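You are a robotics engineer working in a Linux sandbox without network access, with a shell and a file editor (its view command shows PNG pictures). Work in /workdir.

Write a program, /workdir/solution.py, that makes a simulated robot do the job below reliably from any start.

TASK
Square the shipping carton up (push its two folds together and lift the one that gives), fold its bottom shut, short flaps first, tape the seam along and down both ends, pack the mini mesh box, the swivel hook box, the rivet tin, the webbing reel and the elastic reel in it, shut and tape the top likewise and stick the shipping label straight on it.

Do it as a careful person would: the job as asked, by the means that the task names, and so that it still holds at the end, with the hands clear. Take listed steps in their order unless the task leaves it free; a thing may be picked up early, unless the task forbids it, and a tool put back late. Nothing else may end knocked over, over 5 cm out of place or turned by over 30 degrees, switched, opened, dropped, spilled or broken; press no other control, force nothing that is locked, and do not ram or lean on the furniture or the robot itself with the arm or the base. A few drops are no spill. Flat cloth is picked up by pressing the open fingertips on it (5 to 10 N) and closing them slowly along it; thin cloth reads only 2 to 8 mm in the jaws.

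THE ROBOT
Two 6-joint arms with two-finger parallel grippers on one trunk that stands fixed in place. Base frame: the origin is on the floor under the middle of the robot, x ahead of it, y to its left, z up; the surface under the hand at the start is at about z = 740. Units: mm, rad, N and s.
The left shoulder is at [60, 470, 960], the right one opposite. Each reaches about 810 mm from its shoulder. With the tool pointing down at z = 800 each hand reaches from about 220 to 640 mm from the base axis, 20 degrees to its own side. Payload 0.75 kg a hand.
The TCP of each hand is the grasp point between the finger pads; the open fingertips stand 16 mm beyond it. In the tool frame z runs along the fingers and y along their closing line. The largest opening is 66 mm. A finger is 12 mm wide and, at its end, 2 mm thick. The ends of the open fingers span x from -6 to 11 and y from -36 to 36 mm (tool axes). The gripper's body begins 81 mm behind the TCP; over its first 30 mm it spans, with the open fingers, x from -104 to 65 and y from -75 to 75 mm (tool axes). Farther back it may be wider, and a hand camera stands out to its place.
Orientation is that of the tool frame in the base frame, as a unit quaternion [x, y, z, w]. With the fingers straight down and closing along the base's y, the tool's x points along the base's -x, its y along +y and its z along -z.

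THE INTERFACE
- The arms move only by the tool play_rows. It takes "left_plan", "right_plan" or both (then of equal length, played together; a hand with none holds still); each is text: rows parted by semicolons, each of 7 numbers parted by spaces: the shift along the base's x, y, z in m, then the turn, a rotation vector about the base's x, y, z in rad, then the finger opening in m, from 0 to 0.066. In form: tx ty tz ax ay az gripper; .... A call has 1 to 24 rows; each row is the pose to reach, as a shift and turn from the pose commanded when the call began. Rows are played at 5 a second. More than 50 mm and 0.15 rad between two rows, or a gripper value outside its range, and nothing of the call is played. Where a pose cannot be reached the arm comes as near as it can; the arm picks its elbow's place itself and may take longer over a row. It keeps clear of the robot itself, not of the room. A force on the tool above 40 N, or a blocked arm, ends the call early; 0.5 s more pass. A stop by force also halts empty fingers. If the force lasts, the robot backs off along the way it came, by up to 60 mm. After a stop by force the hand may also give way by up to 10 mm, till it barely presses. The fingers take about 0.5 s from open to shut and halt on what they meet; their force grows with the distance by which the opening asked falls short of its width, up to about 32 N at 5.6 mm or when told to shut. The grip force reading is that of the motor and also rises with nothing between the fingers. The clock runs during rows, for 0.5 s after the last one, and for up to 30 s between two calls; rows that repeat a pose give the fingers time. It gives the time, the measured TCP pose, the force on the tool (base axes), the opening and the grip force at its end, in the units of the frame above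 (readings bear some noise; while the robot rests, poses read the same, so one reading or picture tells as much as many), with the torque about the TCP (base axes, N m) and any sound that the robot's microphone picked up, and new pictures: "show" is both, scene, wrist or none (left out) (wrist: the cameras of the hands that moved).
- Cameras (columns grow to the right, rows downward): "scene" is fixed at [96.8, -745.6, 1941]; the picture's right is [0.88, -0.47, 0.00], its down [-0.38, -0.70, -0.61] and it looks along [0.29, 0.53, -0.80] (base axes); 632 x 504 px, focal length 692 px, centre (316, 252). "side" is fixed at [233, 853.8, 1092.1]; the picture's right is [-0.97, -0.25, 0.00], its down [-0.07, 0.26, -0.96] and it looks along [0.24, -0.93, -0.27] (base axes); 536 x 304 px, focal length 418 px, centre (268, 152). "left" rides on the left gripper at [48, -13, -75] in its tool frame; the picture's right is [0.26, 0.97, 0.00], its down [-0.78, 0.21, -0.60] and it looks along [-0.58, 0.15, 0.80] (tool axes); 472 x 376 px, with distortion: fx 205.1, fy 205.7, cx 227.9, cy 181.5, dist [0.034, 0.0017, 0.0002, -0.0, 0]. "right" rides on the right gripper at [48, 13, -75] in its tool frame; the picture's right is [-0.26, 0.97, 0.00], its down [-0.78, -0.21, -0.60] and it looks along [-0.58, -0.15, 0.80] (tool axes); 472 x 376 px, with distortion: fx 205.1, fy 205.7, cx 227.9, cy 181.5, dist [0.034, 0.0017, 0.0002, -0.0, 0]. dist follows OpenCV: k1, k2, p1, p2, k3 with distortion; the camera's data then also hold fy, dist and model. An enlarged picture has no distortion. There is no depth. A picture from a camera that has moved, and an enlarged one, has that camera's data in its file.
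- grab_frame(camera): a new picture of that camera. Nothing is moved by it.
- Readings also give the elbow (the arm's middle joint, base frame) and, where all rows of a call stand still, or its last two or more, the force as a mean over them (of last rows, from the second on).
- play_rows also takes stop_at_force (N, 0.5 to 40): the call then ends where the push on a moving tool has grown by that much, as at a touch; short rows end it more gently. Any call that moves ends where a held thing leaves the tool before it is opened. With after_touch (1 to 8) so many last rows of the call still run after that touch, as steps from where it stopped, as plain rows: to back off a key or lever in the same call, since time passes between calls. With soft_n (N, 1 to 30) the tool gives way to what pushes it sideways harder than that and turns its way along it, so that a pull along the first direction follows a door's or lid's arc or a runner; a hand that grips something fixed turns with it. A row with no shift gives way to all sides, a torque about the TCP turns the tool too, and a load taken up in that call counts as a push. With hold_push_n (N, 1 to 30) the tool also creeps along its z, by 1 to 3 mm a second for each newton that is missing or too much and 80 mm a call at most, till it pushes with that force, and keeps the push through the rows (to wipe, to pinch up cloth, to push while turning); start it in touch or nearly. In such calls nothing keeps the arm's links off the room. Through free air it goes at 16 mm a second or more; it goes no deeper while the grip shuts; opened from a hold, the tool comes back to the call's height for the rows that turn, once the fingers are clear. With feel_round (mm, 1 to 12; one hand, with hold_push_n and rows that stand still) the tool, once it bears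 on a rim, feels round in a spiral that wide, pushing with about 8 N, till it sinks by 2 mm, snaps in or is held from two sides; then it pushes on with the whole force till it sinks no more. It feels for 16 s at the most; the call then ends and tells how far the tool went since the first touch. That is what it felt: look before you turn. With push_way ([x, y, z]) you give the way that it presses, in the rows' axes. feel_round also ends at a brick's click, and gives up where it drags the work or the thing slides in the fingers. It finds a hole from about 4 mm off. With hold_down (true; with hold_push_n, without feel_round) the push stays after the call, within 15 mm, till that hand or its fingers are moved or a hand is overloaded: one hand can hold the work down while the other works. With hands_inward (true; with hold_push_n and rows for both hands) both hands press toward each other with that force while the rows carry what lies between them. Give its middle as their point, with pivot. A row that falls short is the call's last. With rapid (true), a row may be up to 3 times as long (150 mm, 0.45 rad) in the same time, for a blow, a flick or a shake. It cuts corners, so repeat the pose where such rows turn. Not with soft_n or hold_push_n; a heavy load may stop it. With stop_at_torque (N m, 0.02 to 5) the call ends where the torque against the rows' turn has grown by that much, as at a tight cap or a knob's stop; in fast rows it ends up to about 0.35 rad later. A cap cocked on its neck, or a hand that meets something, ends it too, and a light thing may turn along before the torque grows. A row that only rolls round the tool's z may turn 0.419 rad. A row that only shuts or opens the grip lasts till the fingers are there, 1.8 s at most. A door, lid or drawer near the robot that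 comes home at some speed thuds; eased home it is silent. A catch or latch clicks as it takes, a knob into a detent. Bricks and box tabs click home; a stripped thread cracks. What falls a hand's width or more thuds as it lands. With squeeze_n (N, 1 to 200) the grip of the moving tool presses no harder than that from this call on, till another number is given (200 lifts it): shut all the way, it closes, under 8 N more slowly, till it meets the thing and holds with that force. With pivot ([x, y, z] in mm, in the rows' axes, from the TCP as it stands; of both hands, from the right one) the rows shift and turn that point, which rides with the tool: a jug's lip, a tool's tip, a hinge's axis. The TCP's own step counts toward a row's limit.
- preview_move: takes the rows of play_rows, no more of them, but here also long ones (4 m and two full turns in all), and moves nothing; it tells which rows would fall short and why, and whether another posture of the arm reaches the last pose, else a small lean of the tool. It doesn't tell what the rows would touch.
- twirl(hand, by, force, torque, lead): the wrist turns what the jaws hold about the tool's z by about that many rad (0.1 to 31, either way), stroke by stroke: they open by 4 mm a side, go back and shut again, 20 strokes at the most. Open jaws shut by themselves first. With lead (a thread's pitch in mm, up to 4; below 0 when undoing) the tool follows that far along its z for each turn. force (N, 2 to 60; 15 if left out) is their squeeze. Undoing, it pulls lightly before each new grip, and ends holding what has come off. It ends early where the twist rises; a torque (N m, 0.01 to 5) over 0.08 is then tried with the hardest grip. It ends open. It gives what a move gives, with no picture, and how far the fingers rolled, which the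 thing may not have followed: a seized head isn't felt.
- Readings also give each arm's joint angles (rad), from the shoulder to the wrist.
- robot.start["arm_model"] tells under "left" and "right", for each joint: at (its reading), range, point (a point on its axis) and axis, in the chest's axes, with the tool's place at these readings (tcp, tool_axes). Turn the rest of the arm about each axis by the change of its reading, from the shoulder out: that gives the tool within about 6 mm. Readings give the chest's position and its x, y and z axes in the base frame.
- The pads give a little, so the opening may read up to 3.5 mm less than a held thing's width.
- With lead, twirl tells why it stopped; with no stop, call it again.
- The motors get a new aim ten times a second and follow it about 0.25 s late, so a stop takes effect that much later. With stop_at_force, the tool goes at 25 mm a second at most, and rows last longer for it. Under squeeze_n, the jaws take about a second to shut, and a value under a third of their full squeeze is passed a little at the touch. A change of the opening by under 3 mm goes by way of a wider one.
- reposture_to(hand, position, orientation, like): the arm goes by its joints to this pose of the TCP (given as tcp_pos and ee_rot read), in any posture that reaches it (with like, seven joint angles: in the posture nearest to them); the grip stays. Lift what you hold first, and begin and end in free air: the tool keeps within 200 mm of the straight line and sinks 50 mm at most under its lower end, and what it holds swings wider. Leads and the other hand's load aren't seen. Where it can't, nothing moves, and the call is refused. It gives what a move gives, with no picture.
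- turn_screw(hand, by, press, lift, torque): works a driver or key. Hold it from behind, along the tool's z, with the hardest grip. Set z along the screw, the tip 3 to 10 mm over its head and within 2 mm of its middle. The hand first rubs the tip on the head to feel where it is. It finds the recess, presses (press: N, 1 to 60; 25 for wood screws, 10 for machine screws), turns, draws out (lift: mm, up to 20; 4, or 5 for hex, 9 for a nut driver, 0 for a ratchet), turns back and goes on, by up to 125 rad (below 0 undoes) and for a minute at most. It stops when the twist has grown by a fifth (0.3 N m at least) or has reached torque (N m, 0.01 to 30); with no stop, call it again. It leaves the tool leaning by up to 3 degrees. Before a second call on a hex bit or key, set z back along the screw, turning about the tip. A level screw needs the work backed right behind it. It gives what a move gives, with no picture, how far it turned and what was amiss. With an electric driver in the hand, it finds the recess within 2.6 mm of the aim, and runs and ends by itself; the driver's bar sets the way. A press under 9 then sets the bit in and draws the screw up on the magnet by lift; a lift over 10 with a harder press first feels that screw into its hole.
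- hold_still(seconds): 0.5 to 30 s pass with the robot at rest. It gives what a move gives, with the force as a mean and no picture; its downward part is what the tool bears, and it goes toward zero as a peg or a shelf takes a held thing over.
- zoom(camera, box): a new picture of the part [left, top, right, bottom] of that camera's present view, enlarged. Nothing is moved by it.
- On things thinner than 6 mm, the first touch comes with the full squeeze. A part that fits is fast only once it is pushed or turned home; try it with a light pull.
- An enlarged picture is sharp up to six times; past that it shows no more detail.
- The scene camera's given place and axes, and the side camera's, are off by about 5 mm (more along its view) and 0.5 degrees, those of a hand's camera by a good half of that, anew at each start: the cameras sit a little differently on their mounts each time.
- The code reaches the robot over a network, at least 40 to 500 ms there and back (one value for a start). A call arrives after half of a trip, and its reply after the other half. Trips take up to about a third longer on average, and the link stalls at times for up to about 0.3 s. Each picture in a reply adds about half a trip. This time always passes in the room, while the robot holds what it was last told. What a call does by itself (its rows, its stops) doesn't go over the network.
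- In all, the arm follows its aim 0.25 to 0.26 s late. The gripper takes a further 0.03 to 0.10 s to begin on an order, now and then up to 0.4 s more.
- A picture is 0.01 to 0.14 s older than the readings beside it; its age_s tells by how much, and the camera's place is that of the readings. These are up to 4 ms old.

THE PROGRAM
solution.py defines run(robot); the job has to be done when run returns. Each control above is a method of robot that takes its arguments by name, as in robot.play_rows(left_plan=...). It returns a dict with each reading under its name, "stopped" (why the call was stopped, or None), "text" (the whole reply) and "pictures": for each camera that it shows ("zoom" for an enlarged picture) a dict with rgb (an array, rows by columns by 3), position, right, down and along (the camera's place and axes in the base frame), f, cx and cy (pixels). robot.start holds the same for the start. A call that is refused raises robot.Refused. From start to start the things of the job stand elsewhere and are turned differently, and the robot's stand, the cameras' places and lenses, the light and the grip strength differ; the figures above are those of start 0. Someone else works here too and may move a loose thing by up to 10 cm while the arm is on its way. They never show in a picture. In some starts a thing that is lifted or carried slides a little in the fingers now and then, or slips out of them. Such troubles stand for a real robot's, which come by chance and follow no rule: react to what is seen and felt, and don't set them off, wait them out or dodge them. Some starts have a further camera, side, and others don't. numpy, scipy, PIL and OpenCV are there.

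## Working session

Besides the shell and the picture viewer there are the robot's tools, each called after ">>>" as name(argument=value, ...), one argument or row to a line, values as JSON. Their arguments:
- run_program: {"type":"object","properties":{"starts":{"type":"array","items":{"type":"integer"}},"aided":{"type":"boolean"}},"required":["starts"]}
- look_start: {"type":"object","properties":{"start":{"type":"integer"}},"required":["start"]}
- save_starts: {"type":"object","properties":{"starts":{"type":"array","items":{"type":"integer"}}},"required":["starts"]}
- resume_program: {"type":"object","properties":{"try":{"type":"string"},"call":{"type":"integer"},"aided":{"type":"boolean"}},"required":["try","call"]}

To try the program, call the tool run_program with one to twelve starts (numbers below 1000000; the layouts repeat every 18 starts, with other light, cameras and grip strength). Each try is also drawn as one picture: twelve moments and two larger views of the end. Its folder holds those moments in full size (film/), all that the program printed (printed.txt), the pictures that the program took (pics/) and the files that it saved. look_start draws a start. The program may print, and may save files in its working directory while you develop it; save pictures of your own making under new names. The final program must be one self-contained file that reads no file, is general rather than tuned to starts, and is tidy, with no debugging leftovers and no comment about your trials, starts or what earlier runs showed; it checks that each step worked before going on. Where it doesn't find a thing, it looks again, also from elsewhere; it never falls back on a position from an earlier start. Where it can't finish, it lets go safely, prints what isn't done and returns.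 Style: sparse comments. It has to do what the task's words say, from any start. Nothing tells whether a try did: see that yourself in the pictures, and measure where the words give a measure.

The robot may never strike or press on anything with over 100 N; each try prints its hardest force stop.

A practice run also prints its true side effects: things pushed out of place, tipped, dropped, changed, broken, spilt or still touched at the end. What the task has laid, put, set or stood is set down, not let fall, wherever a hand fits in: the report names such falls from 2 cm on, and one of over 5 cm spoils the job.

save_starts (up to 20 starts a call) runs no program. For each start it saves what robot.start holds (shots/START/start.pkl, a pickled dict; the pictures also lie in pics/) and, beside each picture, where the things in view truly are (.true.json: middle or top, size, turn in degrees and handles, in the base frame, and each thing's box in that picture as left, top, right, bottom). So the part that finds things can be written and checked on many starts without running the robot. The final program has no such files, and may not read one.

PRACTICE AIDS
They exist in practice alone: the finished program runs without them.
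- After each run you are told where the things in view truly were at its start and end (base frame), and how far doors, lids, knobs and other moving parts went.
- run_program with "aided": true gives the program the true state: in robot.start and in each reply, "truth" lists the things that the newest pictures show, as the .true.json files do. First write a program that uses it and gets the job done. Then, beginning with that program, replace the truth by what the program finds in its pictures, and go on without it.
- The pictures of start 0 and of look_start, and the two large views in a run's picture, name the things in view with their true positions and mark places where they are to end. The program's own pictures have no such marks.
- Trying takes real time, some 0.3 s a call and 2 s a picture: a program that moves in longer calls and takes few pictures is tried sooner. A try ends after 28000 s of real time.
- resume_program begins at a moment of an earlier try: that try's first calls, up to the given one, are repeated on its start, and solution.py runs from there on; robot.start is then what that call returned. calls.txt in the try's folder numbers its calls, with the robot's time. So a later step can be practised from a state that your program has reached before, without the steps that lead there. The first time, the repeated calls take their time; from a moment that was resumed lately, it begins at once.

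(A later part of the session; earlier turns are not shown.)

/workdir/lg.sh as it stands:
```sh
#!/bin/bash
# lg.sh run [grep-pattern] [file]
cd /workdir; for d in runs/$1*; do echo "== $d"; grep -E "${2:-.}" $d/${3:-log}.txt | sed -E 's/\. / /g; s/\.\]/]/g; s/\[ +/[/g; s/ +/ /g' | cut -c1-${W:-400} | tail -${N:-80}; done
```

```bash
cd /workdir; cat src/d_sight.py; cat src/c_shapes.py | head -130
```

```text
# ---------------------------------------------------------------- sight

def sample(image, uv):
    points = uv.reshape(-1, 2).astype(np.float32)
    padded = np.pad(points, ((0, 512 - len(points) % 512), (0, 0))).reshape(-1, 512, 2)
    return cv2.remap(image, padded, None, cv2.INTER_LINEAR).reshape(-1, *image.shape[2:])[:len(points)].reshape(
        *uv.shape[:-1], *image.shape[2:])


def blur(image, sigma):
    return cv2.GaussianBlur(image, (0, 0), sigma)


def nudge(v):
    return pose(v[:3], rot(v[3:6]))


class View:
    """A picture with its edges and colours, and the part of it that the arms leave free."""

    def __init__(self, camera, picture, q=None):
        self.camera, self.q, self.pose, self.rgb = camera, q, camera_pose(picture), picture['rgb']
        self.f = np.array([picture['f'], picture.get('fy', picture['f'])])
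        self.centre = np.array([picture['cx'], picture['cy']]) - .5
        self.bend = picture.get('dist', [0, 0])[:2]
        self.free = np.ones(self.rgb.shape[:2], np.uint8)
        mixed = blur(self.rgb.astype(np.float32), .7) @ np.float32([[.3, 1, 0], [.5, -1, 1], [.2, 0, -1]])
        light = np.percentile(mixed[..., 0], 75)
        self.tones = np.dstack([np.log((mixed[..., 0] + 4) / light), mixed[..., 1:] / (mixed[..., :1] + 10)])
        scale = np.float32([1, 2, 2]) / (blur(mixed[..., 0], 12)[..., None] + .5 * light)
        self.gx, self.gy = [cv2.Sobel(mixed, -1, *d, scale=1 / 8) * scale for d in ((1, 0), (0, 1))]
        self.maps = {}

    def project(self, C, P):
        d = (P - C[:3, 3]) @ C[:3, :3]
        x = d[..., :2] / np.maximum(d[..., 2:], 1)
        r = np.minimum((x * x).sum(-1, keepdims=True), 4)
        return np.clip(x * (1 + r * (self.bend[0] + r * self.bend[1])) * self.f + self.centre, -5e3, 5e3)

    def cover(self, C, P, pad):
        P = P[(P - C[:3, 3]) @ C[:3, 2] > 5]
        if len(P):
            hull = cv2.convexHull(self.project(C, P).astype(np.int32))
            width = 2 * pad * self.f[0] / max(np.median((P - C[:3, 3]) @ C[:3, 2]), 30)
            cv2.fillConvexPoly(self.free, hull, 0)
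            cv2.polylines(self.free, [hull], True, 0, int(min(width, 200)) + 3)

    def look_up(self, maps, uv, layer=0):
        high = np.array(self.free.shape[::-1]) - 1
        u, v = np.moveaxis(np.clip(uv + .5, 0, high).astype(np.int32), -1, 0)
        return maps[layer, v, u]

    def masked(self, image):
        return np.pad((image * self.free)[1:-1, 1:-1], 1)

    def edge_maps(self, reach):
        """For eight directions, how much each pixel speaks for an edge within this many pixels."""
        if not self.maps.get(0):
            across = [norm(self.gx * np.float32(np.cos(a)) + self.gy * np.float32(np.sin(a)), axis=2)
                      for a in np.arange(8) * np.pi / 8]
            pure = [np.maximum(across[i] - .8 * across[i - 4], 0) for i in range(8)]
            self.maps[0] = [s * s / (s * s + .03 ** 2) * self.free for s in pure]
        if reach not in self.maps:
            disc = cv2.getStructuringElement(cv2.MORPH_ELLIPSE, (2 * reach - 1,) * 2)
            near = [blur(cv2.dilate(s, disc), .4 + .4 * reach) for s in self.maps[0]]
            self.maps[reach] = np.array([self.masked(s - .2 - .5 * blur(s, 12)) for s in near])
        return self.maps[reach]

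    def colour_map(self, colour):
        if colour not in self.maps:
            low, high = np.float32(COLOURS[colour]).T
            miss = np.maximum(np.maximum(low - self.tones, self.tones - high), 0) / np.float32([.15, .05, .05])
            self.maps[colour] = self.masked(blur(np.exp(-.5 * (miss * miss).sum(2)), 1) - .5)[None]
        return self.maps[colour]

    def visible(self, C, shape):
        """Which of the shape's edges none of its own panels hides."""
        rays = shape.edges.mean(1) - C[:3, 3]
        clear = (rays @ C[:3, 2] > 30) & (shape.slack < FAINT)
        for corner, a, b in shape.panels:
            u, v, w = (rays @ inv(np.array([a, b, np.cross(a, b)]))).T
            u0, v0, w0 = (C[:3, 3] - corner) @ inv(np.array([a, b, np.cross(a, b)]))
            t = -w0 / np.where(w == 0, 1e-12, w)
            inside = np.maximum(np.abs(u0 + t * u - .5), np.abs(v0 + t * v - .5)) < .5
            clear &= ~(inside & (t > 0) & ((1 - t) * norm(rays, axis=1) > 8))
        return clear

    def measure(self, C, edges, reach):
        """For each edge, the nearest line in the picture within reach (pixels): its normal, a point and its strength."""
        ends = self.project(C, edges)
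        along = ends[:, 1] - ends[:, 0]
        length = norm(along, axis=1) + 1e-6
        normal = along[:, ::-1] * [-1, 1] / length[:, None]
        offsets = np.arange(-reach - 2, reach + 2.01, .5)
        uv = (ends[:, 0, None, None] + np.linspace(.1, .9, 7)[:, None, None] * along[:, None, None]
              + offsets[:, None] * normal[:, None, None])
        n = normal[:, None, None, None].astype(np.float32)
        profile = norm((sample(self.gx, uv) * n[..., 0] + sample(self.gy, uv) * n[..., 1]).mean(1), axis=2)
        peak = np.pad((profile[:, 1:-1] >= profile[:, 2:]) & (profile[:, 1:-1] >= profile[:, :-2]), ((0, 0), (1, 1)))
        worth = peak * profile / (profile + .08) * np.exp(-.5 * (offsets / reach) ** 2)
        best = worth.argmax(1)
        strength = (profile * peak)[np.arange(len(best)), best]
        mass = np.maximum(profile - .65 * strength[:, None], 0) * (np.abs(offsets - offsets[best, None]) < 1.6) + 1e-9
        points = ends.mean(1) + (mass @ offsets / mass.sum(1))[:, None] * normal
        free = self.look_up(self.masked(1)[None], ends).all(1) & (length > 1.5)
        return normal, points, strength, free


class Belief:
    """A Gaussian over named blocks of numbers."""

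    def __init__(self):
        self.x, self.P, self.at = np.zeros(0), np.zeros((0, 0)), {}

    def __getitem__(self, name):
        return self.x[self.at[name]]

    def put(self, name, mean, spread):
        if name not in self.at:
            self.at[name] = len(self.x) + np.arange(len(spread))
            self.x, self.P = np.pad(self.x, (0, len(spread))), np.pad(self.P, (0, len(spread)))
        i = self.at[name]
        self.x[i], self.P[i], self.P[:, i] = mean, 0, 0
        self.P[i, i] = np.square(spread) + 1e-8


class Eyes(Arms):
    """Finds things by their edges, and with them the errors of the joints' readings and of the cameras' mounts."""

    def __init__(self, robot):
        self.belief, self.base = Belief(), {}
        self.fixed = [c for c in ('scene', 'side') if c in robot.start['pictures']]
        for h in SIDE:
            self.belief.put(h + ' joints', 0, rad([.7, .7, .8, 1.8, 1.8, 1.8, 0, .12, .15, .5, .5, 0]))
            self.belief.put(h, 0, [2, 2, 3.5, *rad([.2] * 3)])
        for camera in self.fixed:
            self.belief.put(camera, 0, [4, 4, 7, *rad([.4] * 3)])
        super().__init__(robot)

    def error(self, h, q):
        offset, softness = self.belief[h + ' joints'].reshape(2, 6)
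        return offset + softness * gravity(h, q)

    def expect(self, name, T, spread, extra=()):
        """Begins a thing anew, about this pose; spread: its shifts, its turns and its further numbers."""
        self.base[name] = T
        self.belief.put(name, np.r_[np.zeros(6), extra], np.r_[spread[:3], rad(spread[3:])])

    def place(self, name, v=None):
        return self.base[name] @ nudge(self.belief[name] if v is None else v)

    def shape(self, name, v=None):
        v = self.belief[name] if v is None else v
        return SHAPES[name](*v[6:]).moved(self.place(name, v))

    def eye(self, view, jitter=np.zeros(6)):
        C = view.pose @ nudge(self.belief[view.camera] + jitter)
        if view.q is None:
            return C
        return fk(view.camera, view.q + self.error(view.camera, view.q)) @ inv(fk(view.camera, view.q)) @ C

    def view(self, camera, picture=None):
        if picture is None:
            picture = self.robot.grab_frame(camera=camera)['pictures'][camera]
        view = View(camera, picture, self.reading(camera) if camera in SIDE else None)
        C = self.eye(view)
        for h in SIDE:
            elbow, wrist, T = links(h, self.q(h))
            for s in (1, -1):
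                view.cover(C, apply(T, (FINGER + Y * self.width(h) / 2) * [1, s, 1]), 3 if h == camera else 8)
            if h != camera:
                for part in PALM_PARTS:
                    view.cover(C, apply(T, part), 10)
                for a, b in itertools.pairwise([shoulder(h) - 100 * Z, shoulder(h), elbow, wrist]):
                    view.cover(C, np.linspace(a, b, 9), 50)
        return view

    def rate(self, name, views, v, moves, step):
        """How well the thing fits the views after each of these moves on the table (x, y, turn)."""
        shape, middle = self.shape(name, v), self.place(name, v)[:3, 3]
        turns = Rotation.from_rotvec(moves[:, 2:] * Z).as_matrix().astype(np.float32)
        total = np.zeros(len(moves))
        for view in views:
            C = self.eye(view)
            edges, count = shape.edges[view.visible(C, shape)][::1 + (step > 8)], len(shape.edges) / (1 + (step > 8))
            reach = int(np.clip(.6 * step * view.f[0] / norm(middle - C[:3, 3]) + .5, 1, 8))
            for i in np.array_split(np.arange(len(moves)), len(moves) // 4000 + 1):
                def seen(P):
                    return view.project(C, (P - middle) @ turns[i].transpose(0, 2, 1) + middle + moves[i, None] * [1, 1, 0])
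                a, b = seen(edges[:, 0]), seen(edges[:, 1])
                layer = np.round(np.arctan2(b[..., 0] - a[..., 0], a[..., 1] - b[..., 1]) * 8 / np.pi).astype(int) % 8
                total[i] += view.look_up(view.edge_maps(reach), (a + b) / 2, layer).sum(1) / count
                for colour, P in shape.spots.items():
                    total[i] += view.look_up(view.colour_map(colour), seen(P)).mean(1) / len(shape.spots)
        return total

    def search(self, name, views, span, turn, bias=lambda places: 0):
        """The thing's numbers where it fits best, within span (mm) and turn (degrees) of where it is expected."""
        v, place = self.belief[name], self.place(name)
        radius = norm(self.shape(name).edges[..., :2] - place[:2, 3], axis=2).mean()
        step = np.clip((span * span * max(rad(turn) * radius, 20)) ** (1 / 3) / 14, 3, 14)
        ranges = np.array([span, span, rad(turn)])
        cell = np.array([1, 1, 1 / radius]) * (ranges > 0)
        moves = np.array(list(itertools.product(*[np.linspace(-r, r, 1 + 2 * int(r / (step * c + 1e-9) + .7))
                                                  for r, c in zip(ranges, cell)])))
        while True:
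            worth = self.rate(name, views, v, moves, step) + bias(place[:2, 3] + moves[:, :2])
            moves = moves[np.argsort(-worth)[:int(12 * step)]]
            if step < 2.5:
                break
            step /= 2
            moves = np.unique((moves[:, None] + lattice([-1] * 3, [1] * 3, 2) * cell * step).reshape(-1, 3).round(4), axis=0)
        T = inv(self.base[name]) @ pose(place[:3, 3] + moves[0] * [1, 1, 0], Rz(moves[0, 2]) @ place[:3, :3])
        return np.r_[T[:3, 3], rotvec(T), v[6:]]

    def scan(self, name, views, v, index, values):
        """The thing's numbers with the value for one of them that fits best."""
        trials = [np.where(np.arange(len(v)) == index, value, v) for value in values]
        return max(trials, key=lambda w: self.rate(name, views, w, np.zeros((1, 3)), 4)[0]
                   - .02 * len(views) * min(abs(w - v)[index], .6) * (index > 6))

    def slopes(self, blocks, function):
        """The indices of these blocks' numbers and the function's slope along each."""
        index, x, now = np.concatenate([self.belief.at[b] for b in blocks]), self.belief.x, function()
        index, slopes = index[self.belief.P[index, index] > 2e-8], []
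        for i in index:
            x[i] += 1e-5
            slopes.append((function() - now) / 1e-5)
            x[i] -= 1e-5
        return index, np.array(slopes).reshape(-1, *now.shape)

    def fit(self, names, views, starts={}, reaches=(5, 3.5, 2.5, 1.5, 1.5)):
        """Corrects the belief by the things' edges; gives for each thing the share of them that was found."""
        belief = self.belief
        prior, firm = belief.x.copy(), inv(belief.P)
        for reach in reaches:
            shapes = {name: self.shape(name) for name in names}
            bends = {name: self.slopes([name], lambda: self.shape(name).edges.mean(1)) for name in names}
            rows = []
            for k, view in enumerate(views):
                C = self.eye(view, belief[k])
                index, sways = self.slopes([k, view.camera] + [view.camera + ' joints'] * (view.q is not None),
                                           lambda: self.eye(view, belief[k]) @ inv(C))
                for name, shape in shapes.items():
                    guess = self.shape(name, starts[view, name]) if (view, name) in starts else shape
                    normal, points, strength, use = view.measure(C, guess.edges, reach)
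                    use &= view.visible(C, guess)
                    P = shape.edges.mean(1)
                    at = view.project(C, P)
                    slope = np.stack([((view.project(C, P + e) - at) * normal).sum(1) for e in np.eye(3)], 1)
                    J = np.zeros((len(P), len(prior)))
                    J[:, index] = -np.einsum('kij,nj,ni->nk', sways[:, :3], np.c_[P, np.ones(len(P))], slope)
                    J[:, bends[name][0]] = np.einsum('kni,ni->nk', bends[name][1], slope)
                    noise = np.hypot(.5, shape.slack * norm(slope, axis=1))
                    table = np.c_[((points - at) * normal).sum(1), noise, strength, np.full(len(P), names.index(name)), J]
                    rows.append(table[use])
            rows, starts = np.vstack(rows), {}
            (miss, noise, strength, owner), J = rows[:, :4].T, rows[:, 4:]
            trust = weight = strength ** 2 / (strength ** 2 + .025 ** 2) / (2 * noise) ** 2
            for _ in range(5):
                H = firm + J.T @ (J * weight[:, None])
                change = np.linalg.solve(H, J.T @ (weight * miss) + firm @ (prior - belief.x))
                left = np.abs(miss - J @ change)
                weight = trust / (1 + (left / np.maximum(noise, reach / 3)) ** 2)
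            belief.x += change
        belief.P = inv(H)
        good = (left < 1.5 * noise) & (strength > .015)
        return {name: good[owner == i].sum() / ((owner == i).sum() + 2) for i, name in enumerate(names)}

    def attempt(self, names, views, least=.5, **options):
        """A fit that counts only where enough of the edges were found."""
        self.loosen(views)
        before = self.belief.x.copy(), self.belief.P.copy()
        shares = self.fit(names, views, **options)
        change = self.belief.x - before[0]
        if np.median(list(shares.values())) >= least and change @ np.linalg.solve(before[1], change) < 70:
            return shares
        self.belief.x, self.belief.P = before

    def loosen(self, views):
        for k, view in enumerate(views):
            self.belief.put(k, 0, np.array([.7, .7, .7, *rad([.15] * 3)]) * (view.q is not None))

    def sight_fingers(self, h, picture):
        """Takes the camera's seat on the hand from where the open fingers show."""
        view = View(h, picture)
        view.pose = self.mount[h]
        self.expect('fingers', np.eye(4), [0] * 6)
        return self.attempt(['fingers'], [view], .78, starts={(view, 'fingers'): self.search('fingers', [view], 9, 0)},
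                            reaches=(8, 6, 4, 3, 2, 1.5, 1.5))

    def locate(self, name, views, span, turn, least=.5):
        """Searches the thing in each view by itself and fits it."""
        return self.attempt([name], views, least, starts={(v, name): self.search(name, [v], span, turn) for v in views})


# ---------------------------------------------------------------- what the things look like

COLOURS = dict(white=((.1, 9), (-.1, .12), (-.1, .15)), blue=((-9, 9), (-9, -.1), (-9, -.2)),
               orange=((-9, 9), (.25, 9), (.05, 9)), dark=((-9, -.5), (-.2, .15), (-.2, .15)),
               grey=((-1, .2), (-.15, .06), (-.15, .06)), card=((-.5, .5), (.18, .35), (.23, .4)))
FAINT = 99


def cut(a, b, n):
    p = a + np.arange(n + 1)[:, None] / n * (b - a)
    return np.stack([p[:-1], p[1:]], 1)


def line(*points, gap=15):
    """The way through these points, cut into short edges."""
    return np.vstack([cut(a, b, 1 + int(norm(b - a) / gap)) for a, b in itertools.pairwise(np.array(points, float))])


def oblong(length, width, z, gap=15, trim=2):
    x, y = length / 2, width / 2
    return np.vstack([line([trim - x, s * y, z], [x - trim, s * y, z], gap=gap) for s in (1, -1)] +
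                     [line([s * x, trim - y, z], [s * x, y - trim, z], gap=gap) for s in (1, -1)])


def circle(r, z, x=0, y=0, n=16, arc=(0, 360)):
    a = rad(np.linspace(*arc, n + 1))
    return line(*np.c_[x + r * 1.013 * np.cos(a), y + r * 1.013 * np.sin(a), z + 0 * a], gap=99)


class Shape:
    """Edges, panels that hide them, spots of a known colour, and how far the edges may be off (mm)."""

    def __init__(self, edges, spots={}, panels=(), slack=.6):
        self.edges, self.panels = np.vstack(edges), panels
        self.slack = np.concatenate([s + np.zeros(len(e)) for e, s in zip(edges, slack if isinstance(slack, list) else
                                                                          itertools.repeat(slack))])
        self.spots = {colour: np.reshape(P, (-1, 3)) for colour, P in spots.items()}

    def moved(self, T):
        return Shape([apply(T, self.edges)], {colour: apply(T, P) for colour, P in self.spots.items()},
                     [(apply(T, p), T[:3, :3] @ a, T[:3, :3] @ b) for p, a, b in self.panels], self.slack)


def steady(shape):
    return lambda: shape


def merged(shapes):
    spots = {}
    for shape in shapes:
        for colour, P in shape.spots.items():
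            spots.setdefault(colour, []).extend(P)
    return Shape([shape.edges for shape in shapes], spots, slack=[shape.slack for shape in shapes])


def carton(shear, left, near, right, far, below):
    """The carton on end, from the middle between its upper short creases. The flaps' angles count inward."""
    side = np.array([np.sin(shear), np.cos(shear), 0])
    corners = [a * 120 * X + b * 85 * side for a, b in ((-1, 1), (-1, -1), (1, -1), (1, 1), (-1, 1))]
    edges, slack, panels = [], [], []
    for i, upper in enumerate((left, near, right, far)):
        along = unit(corners[i + 1] - corners[i])
        out, half = np.cross(along, Z), 46 + 4 * (i % 2)
        a, b = corners[i] + 2 * out - 46 * Z, corners[i + 1] + 2 * out - 46 * Z
        panels.append((a - half * Z, b - a, 2 * half * Z))
        edges.append(cut(a + out - 3 * along - 44 * Z, a + out - 3 * along + 44 * Z, 4))
        slack.append(2)
        for s, angle in ((1, upper), (-1, below)):
            p, q = a + s * half * Z + 2 * along, b + s * half * Z - 2 * along
            flap = 85 * (s * np.cos(angle) * Z - np.sin(angle) * out)
            panels.append((p, q - p, flap))
            edges += [cut(p + flap, q + flap, 8), cut(p, p + flap, 3), cut(q, q + flap, 3), cut(p, q, 8)]
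            covered = s > 0 and i % 2 == 0 and min(near, far) > 1.2
            slack += [FAINT if covered else 2] * 3 + [2 if abs(angle) > .4 else FAINT]
    return Shape(edges, panels=panels, slack=slack)


def tube(angle):
    """The carton lying on a long wall, from that wall's middle."""
    return carton(np.pi / 2 - angle, 0, 0, 0, 0, 0).moved(
        pose([85 * np.cos(angle), -46, 4 + 85 * np.sin(angle)], Rx(np.pi / 2)))


def flat_carton():
    edges = [line([-121, -128, 7], [-121, 128, 7], gap=25), line([291, -130, 12], [291, 130, 12], gap=25)]
    for s in (1, -1):
        edges += [line([-115, s * 132, 8], [42, s * 132, 14], gap=25), line([55, s * 136, 14], [285, s * 136, 14], gap=25)]
        edges += [line([u, s * 52, 14], [u, s * 128, 14], gap=20) for u in (46, 50.5)]
    return Shape(edges, dict(card=lattice([-105, -120, 12], [275, 120, 12], 100)[::2]), slack=1.5)


def gun_front():
    """The tape gun as it shows from ahead, from the place where it is held."""
    edges = [line([x, y, -z], [x, y, z], gap=6) for x, y, z in ((12.3, -2, 21), (-152, 29, 21), (-170, 36, 12))]
    for z in (24.5, -24.5):
        edges += [circle(53.8, z, -106.8, 58.5, 9, (200, 350)), line([-11, -6, z], [-40, 48, z]), line([-11, -9, z], [9, -9, z])]
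    middle = np.vstack([circle(53.8, 0, -106.8, 58.5, 4, (222, 330))[:, 0], [[-20, 11, 0], [2, -12, 0], [7, -10, 0]]])
    return Shape(edges, dict(orange=np.vstack([middle + 17 * Z, middle - 17 * Z]), blue=[[-176, 24, 8], [-176, 24, -8]]),
                 slack=[1, 3, 3, .6, .6, .6, 1.5, 1.5, 1.5]).moved(inv(HANDLE))


HANDLE = pose([-205, 35, 0])
KIT = {'mini mesh box': (0, 90), 'swivel hook box': (-45, 5), 'rivet tin': (57, 5), 'webbing reel': (-50, -82),
       'elastic reel': (50, -82)}
SHAPES = {
    'flat carton': steady(flat_carton()), 'tube': tube, 'carton': carton, 'held gun': steady(gun_front()),
    'mini mesh box': steady(Shape([oblong(150, 52, 36)], dict(blue=oblong(140, 44, 36, 40).mean(1)))),
    'swivel hook box': steady(Shape([oblong(75, 48, 26)], dict(white=oblong(63, 38, 26, 25).mean(1)))),
    'rivet tin': steady(Shape([circle(26, 24)], dict(orange=circle(16, 24, n=6)[:, 0]))),
    'webbing reel': steady(Shape([circle(28, 30)], dict(white=circle(21, 30, n=8)[:, 0]))),
    'elastic reel': steady(Shape([circle(26, 42)], dict(white=circle(19, 42, n=8)[:, 0]))),
    'tray': steady(Shape([oblong(220, 270, 12, 30, 15)], dict(grey=oblong(200, 250, 4, 80).mean(1)), slack=2)),
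    'fingers': steady(Shape([line(*np.multiply(ends, [1, s, 1]), gap=6) for s in (1, -1) for ends in (
        ([-.4, 33.2, 16], [7.4, 33.2, 16]), ([-2, 33.3, 14], [-11.3, 35.6, -16]), ([8.9, 36.4, 14], [15.5, 47.3, -16]))], slack=.1)),
    'label': steady(Shape([oblong(114, 76, 0)], dict(white=oblong(106, 68, 0, 30).mean(1)), slack=1)),
    'gun': steady(Shape([circle(53.8, 25, -106.8, 58.5, 20), circle(37, 25, -106.8, 58.5), circle(12.3, 25, n=8),
                         line([-285, 24, 16], [-175, 24, 16], gap=25), line([-285, 43, 16], [-175, 43, 16], gap=25)],
                        dict(blue=[[-107, 35, 25], [-107, 82, 25], [-200, 33, 17], [-240, 33, 17], [-280, 33, 17]],
                             orange=circle(46, 25, -106.8, 58.5, 8)[:, 0], dark=[0, 0, 25]), slack=[.6, .6, 1, 3, 3])),
}
SHAPES['kit'] = steady(merged([SHAPES['tray']()] + [SHAPES[n]().moved(pose([*p, 4])) for n, p in KIT.items()]))
SHAPES['held label'] = steady(SHAPES['label']().moved(pose(43 * X)))
SWEEPS = {'held label': [(5, rad(np.arange(-30, 31, 1.5))), (1, np.arange(-16, 17, 1.5)), (0, np.arange(-16, 17, 1.5)),
                         (5, rad(np.arange(-30, 31)))],
          'tube': [(6, rad(np.arange(30, 130, 2)))],
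          'held gun': [(4, rad(np.arange(-20, 20, .5))), (0, np.arange(-20, 23, 2)), (2, np.arange(-8, 9)),
                       (4, rad(np.arange(-20, 20, .5)))]}
```

```bash
cd /workdir; for d in runs/08[5-9]* runs/09*; do [ -f $d/log.txt ] && grep -hE "^MARK [34] " $d/log.txt | sed -E 's/MARK ([34]) t [0-9.]+ real [0-9]+ cpu [0-9]+//' | tr '\n' ' ' | sed "s|^|${d#runs/} |" | sed -E 's/ +/ /g' | grep "t90"; done | cut -c1-100 | awk '{printf "%s %s %s %s %s %s\n",$1,$7,$8,$9,$11,$13}' | column -c 200; grep -h SLIP runs/*/log.txt | cut -c1-70 | sort | uniq | head -30
```

```text
!! SLIP 1046.0 take_gun:1641 the tape gun has slipped out of the hand 
!! SLIP 1280.4 <genexpr>:1632 the tape gun has slipped out of the hand
!! SLIP 1320.5 take_label:1969 the label has slipped out of the hand N
!! SLIP 432.4 stroke:1708 the tape gun has slipped out of the hand sto
!! SLIP 434.8 take_gun:1644 the tape gun has slipped out of the hand s
!! SLIP 712.1 lay_gun:1751 the tape gun has slipped out of the hand stbash: column: command not found
```

```bash
cd /workdir; N=14 W=200 ./lg.sh 097_start113 "." trace; ls runs/097_start113 runs/097_start113/film | head -50; tail -c 1500 runs/097_start113/printed.txt
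```

```text
== runs/097_start113
405.6 take_gun:1630 r p[441 -370 798] e[0 1 -2] r1 F[-5 -1 2] g60 | 
406.4 take_gun:1630 r p[439 -371 798] e[-1 1 -2] r0 F[1 0 -4] g60 | 
407.1 take_gun:1630 r p[441 -371 801] e[0 1 1] r1 F[1 0 -5] g60 | 
408.5 take_gun:1631 r p[438 -373 753] e[-3 -1 -2] r1 F[1 -0 2] g60 | 
409.2 take_gun:1632 r p[443 -370 755] e[2 2 0] r0 F[-3 -1 -1] g60 | 
410.0 take_gun:1632 r p[439 -372 755] e[-2 0 0] r0 F[7 2 -3] g60 | 
414.6 take_gun:1633 r p[438 -373 756] e[-1 -2 0] r1 F[3 1 0] g22 | 
417.6 take_gun:1644 r p[503 -390 877] e[2 2 -3] r1 F[-8 -1 -2] g22 | H[-202 36 -0] a35 low732 
419.0 take_gun:1645 r p[504 -390 877] e[0 0 0] r0 F[-4 -1 -1] g22 | H[-203 35 1] a35 low732 
420.5 take_gun:1646 r p[530 -405 908] e[-3 1 -1] r1 F[-15 -0 -0] g22 | H[-202 36 -1] a36 low733 
422.1 take_gun:1647 r p[567 -427 937] e[2 1 5] r2 F[-19 2 5] g23 | H[-201 34 -3] a46 low735 
424.0 take_gun:1649 r p[536 -459 1000] e[5 -5 -5] r2 F[10 -4 -4] g23 | H[-203 34 -3] a47 low793 
428.2 take_gun:1650 r p[562 -122 1108] e[-1 4 -1] r2 F[-8 -4 -6] g23 | H[-202 31 -4] a47 low900 
429.9 <genexpr>:1651 r p[572 -132 1142] e[3 -2 -1] r1 F[-9 -4 -9] g23 | 
runs/097_start113:
calls.txt
film
film.png
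log.txt
mark_1.pkl
mark_2.pkl
mark_3.pkl
mark_4.pkl
mark_5.pkl
mark_6.pkl
pics
plays.pkl
printed.txt
solution.py
trace.txt
views_1.pkl
views_2.pkl
views_3.pkl
views_4.pkl
views_5.pkl
views_6.pkl
views_x.pkl

runs/097_start113/film:
00_0s.png
01_44s.png
02_79s.png
03_106s.png
04_151s.png
05_222s.png
06_251s.png
07_265s.png
08_280s.png
09_315s.png
10_371s.png
11_432s.png
```

View /workdir/runs/097_start113/film.png

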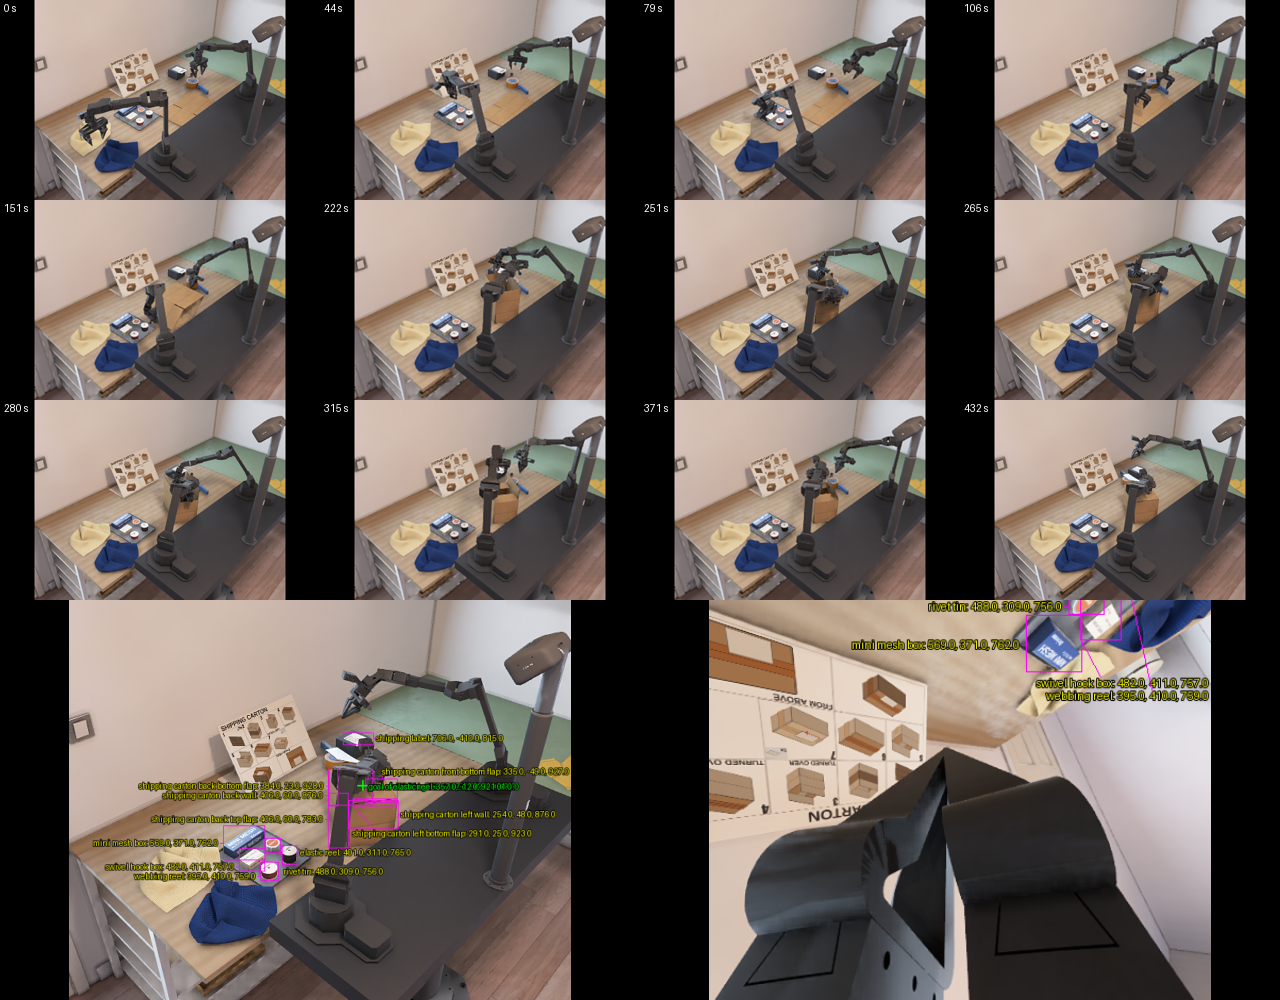

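```bash
cd /workdir; for d in runs/08[5-9]* runs/09*; do [ -f $d/log.txt ] && grep -hE "^MARK [34] " $d/log.txt | sed -E 's/MARK ([34]) t [0-9.]+ real [0-9]+ cpu [0-9]+//' | tr '\n' ' ' | sed "s|^|${d#runs/} |" | sed -E 's/\[ +/[/g; s/ +/ /g' | grep "t90"; done | awk '{printf "%s %s|%s %s %s %s;  ",$1,$7,$8,$9,$11,$13; if (NR%4==0) print ""}' | sed 's/_start/_/g'
```

```text
085_0 W=93|C[315 -61 y-37 W=92;  085_13 W=93|C[314 -60 y-36 W=92;  085_16 W=93|C[311 -62 y-38 W=94;  086_0 W=93|C[318 -84 y-32 W=93;  
086_13 W=93|C[318 -50 y-16 W=63;  086_3 W=93|C[287 -115 y-47 W=101;  086_7 W=93|C[320 -83 y-28 W=88;  086_9 W=93|C[330 -49 y-9 W=63;  
087_9 W=62|   ;  088_1 W=93|C[312 -89 y-30 W=90;  088_12 W=93|C[318 -85 y-31 W=90;  088_13 W=93|C[312 -87 y-28 W=88;  
088_3 W=93|C[316 -94 y-32 W=94;  088_5 W=93|C[312 -93 y-30 W=90;  088_9 W=93|C[315 -85 y-28 W=88;  092_10 W=93|C[317 -90 y-31 W=90;  
092_2 W=93|C[317 -90 y-30 W=91;  092_4 W=93|C[317 -90 y-32 W=93;  092_5 W=93|C[315 -93 y-31 W=92;  092_6 W=93|C[319 -89 y-29 W=90;  
092_9 W=93|C[315 -90 y-32 W=92;  093_19 W=93|C[311 -54 y-17 W=63;  093_21 W=93|C[313 -94 y-33 W=94;  093_25 W=93|C[314 -89 y-31 W=92;  
093_26 W=93|C[318 -95 y-33 W=93;  093_29 W=93|C[321 -59 y-17 W=64;  093_30 W=93|C[317 -89 y-31 W=92;  093_31 W=93|C[314 -55 y-15 W=62;  
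093_32 W=93|C[319 -92 y-32 W=92;  093_33 W=93|C[321 -85 y-30 W=90;  093_34 W=93|C[310 -87 y-31 W=91;  093_35 W=93|C[315 -89 y-30 W=90;  
093_5 W=93|C[314 -94 y-33 W=94;  094_19 W=90|   ;  095_19 W=93|C[314 -89 y-30 W=91;  095_21 W=93|C[314 -96 y-32 W=93;  
095_29 W=93|C[323 -90 y-30 W=91;  095_31 W=93|C[312 -88 y-29 W=90;  095_32 W=93|C[318 -95 y-32 W=92;  095_35 W=93|C[315 -95 y-31 W=91;  
095_36 W=93|C[320 -86 y-28 W=88;  095_38 W=93|C[318 -88 y-28 W=88;  095_40 W=93|C[317 -93 y-32 W=93;  095_42 W=93|C[317 -93 y-30 W=91;  
095_45 W=93|C[314 -89 y-29 W=88;  095_46 W=93|C[315 -97 y-31 W=92;  097_102 W=93|C[320 -85 y-28 W=88;  097_106 W=93|C[315 -93 y-30 W=91;  
097_107 W=93|C[316 -92 y-30 W=90;  097_108 W=93|C[319 -84 y-26 W=87;  097_111 W=93|C[295 -120 y-45 W=103;  097_113 W=93|C[313 -96 y-30 W=90;  
```

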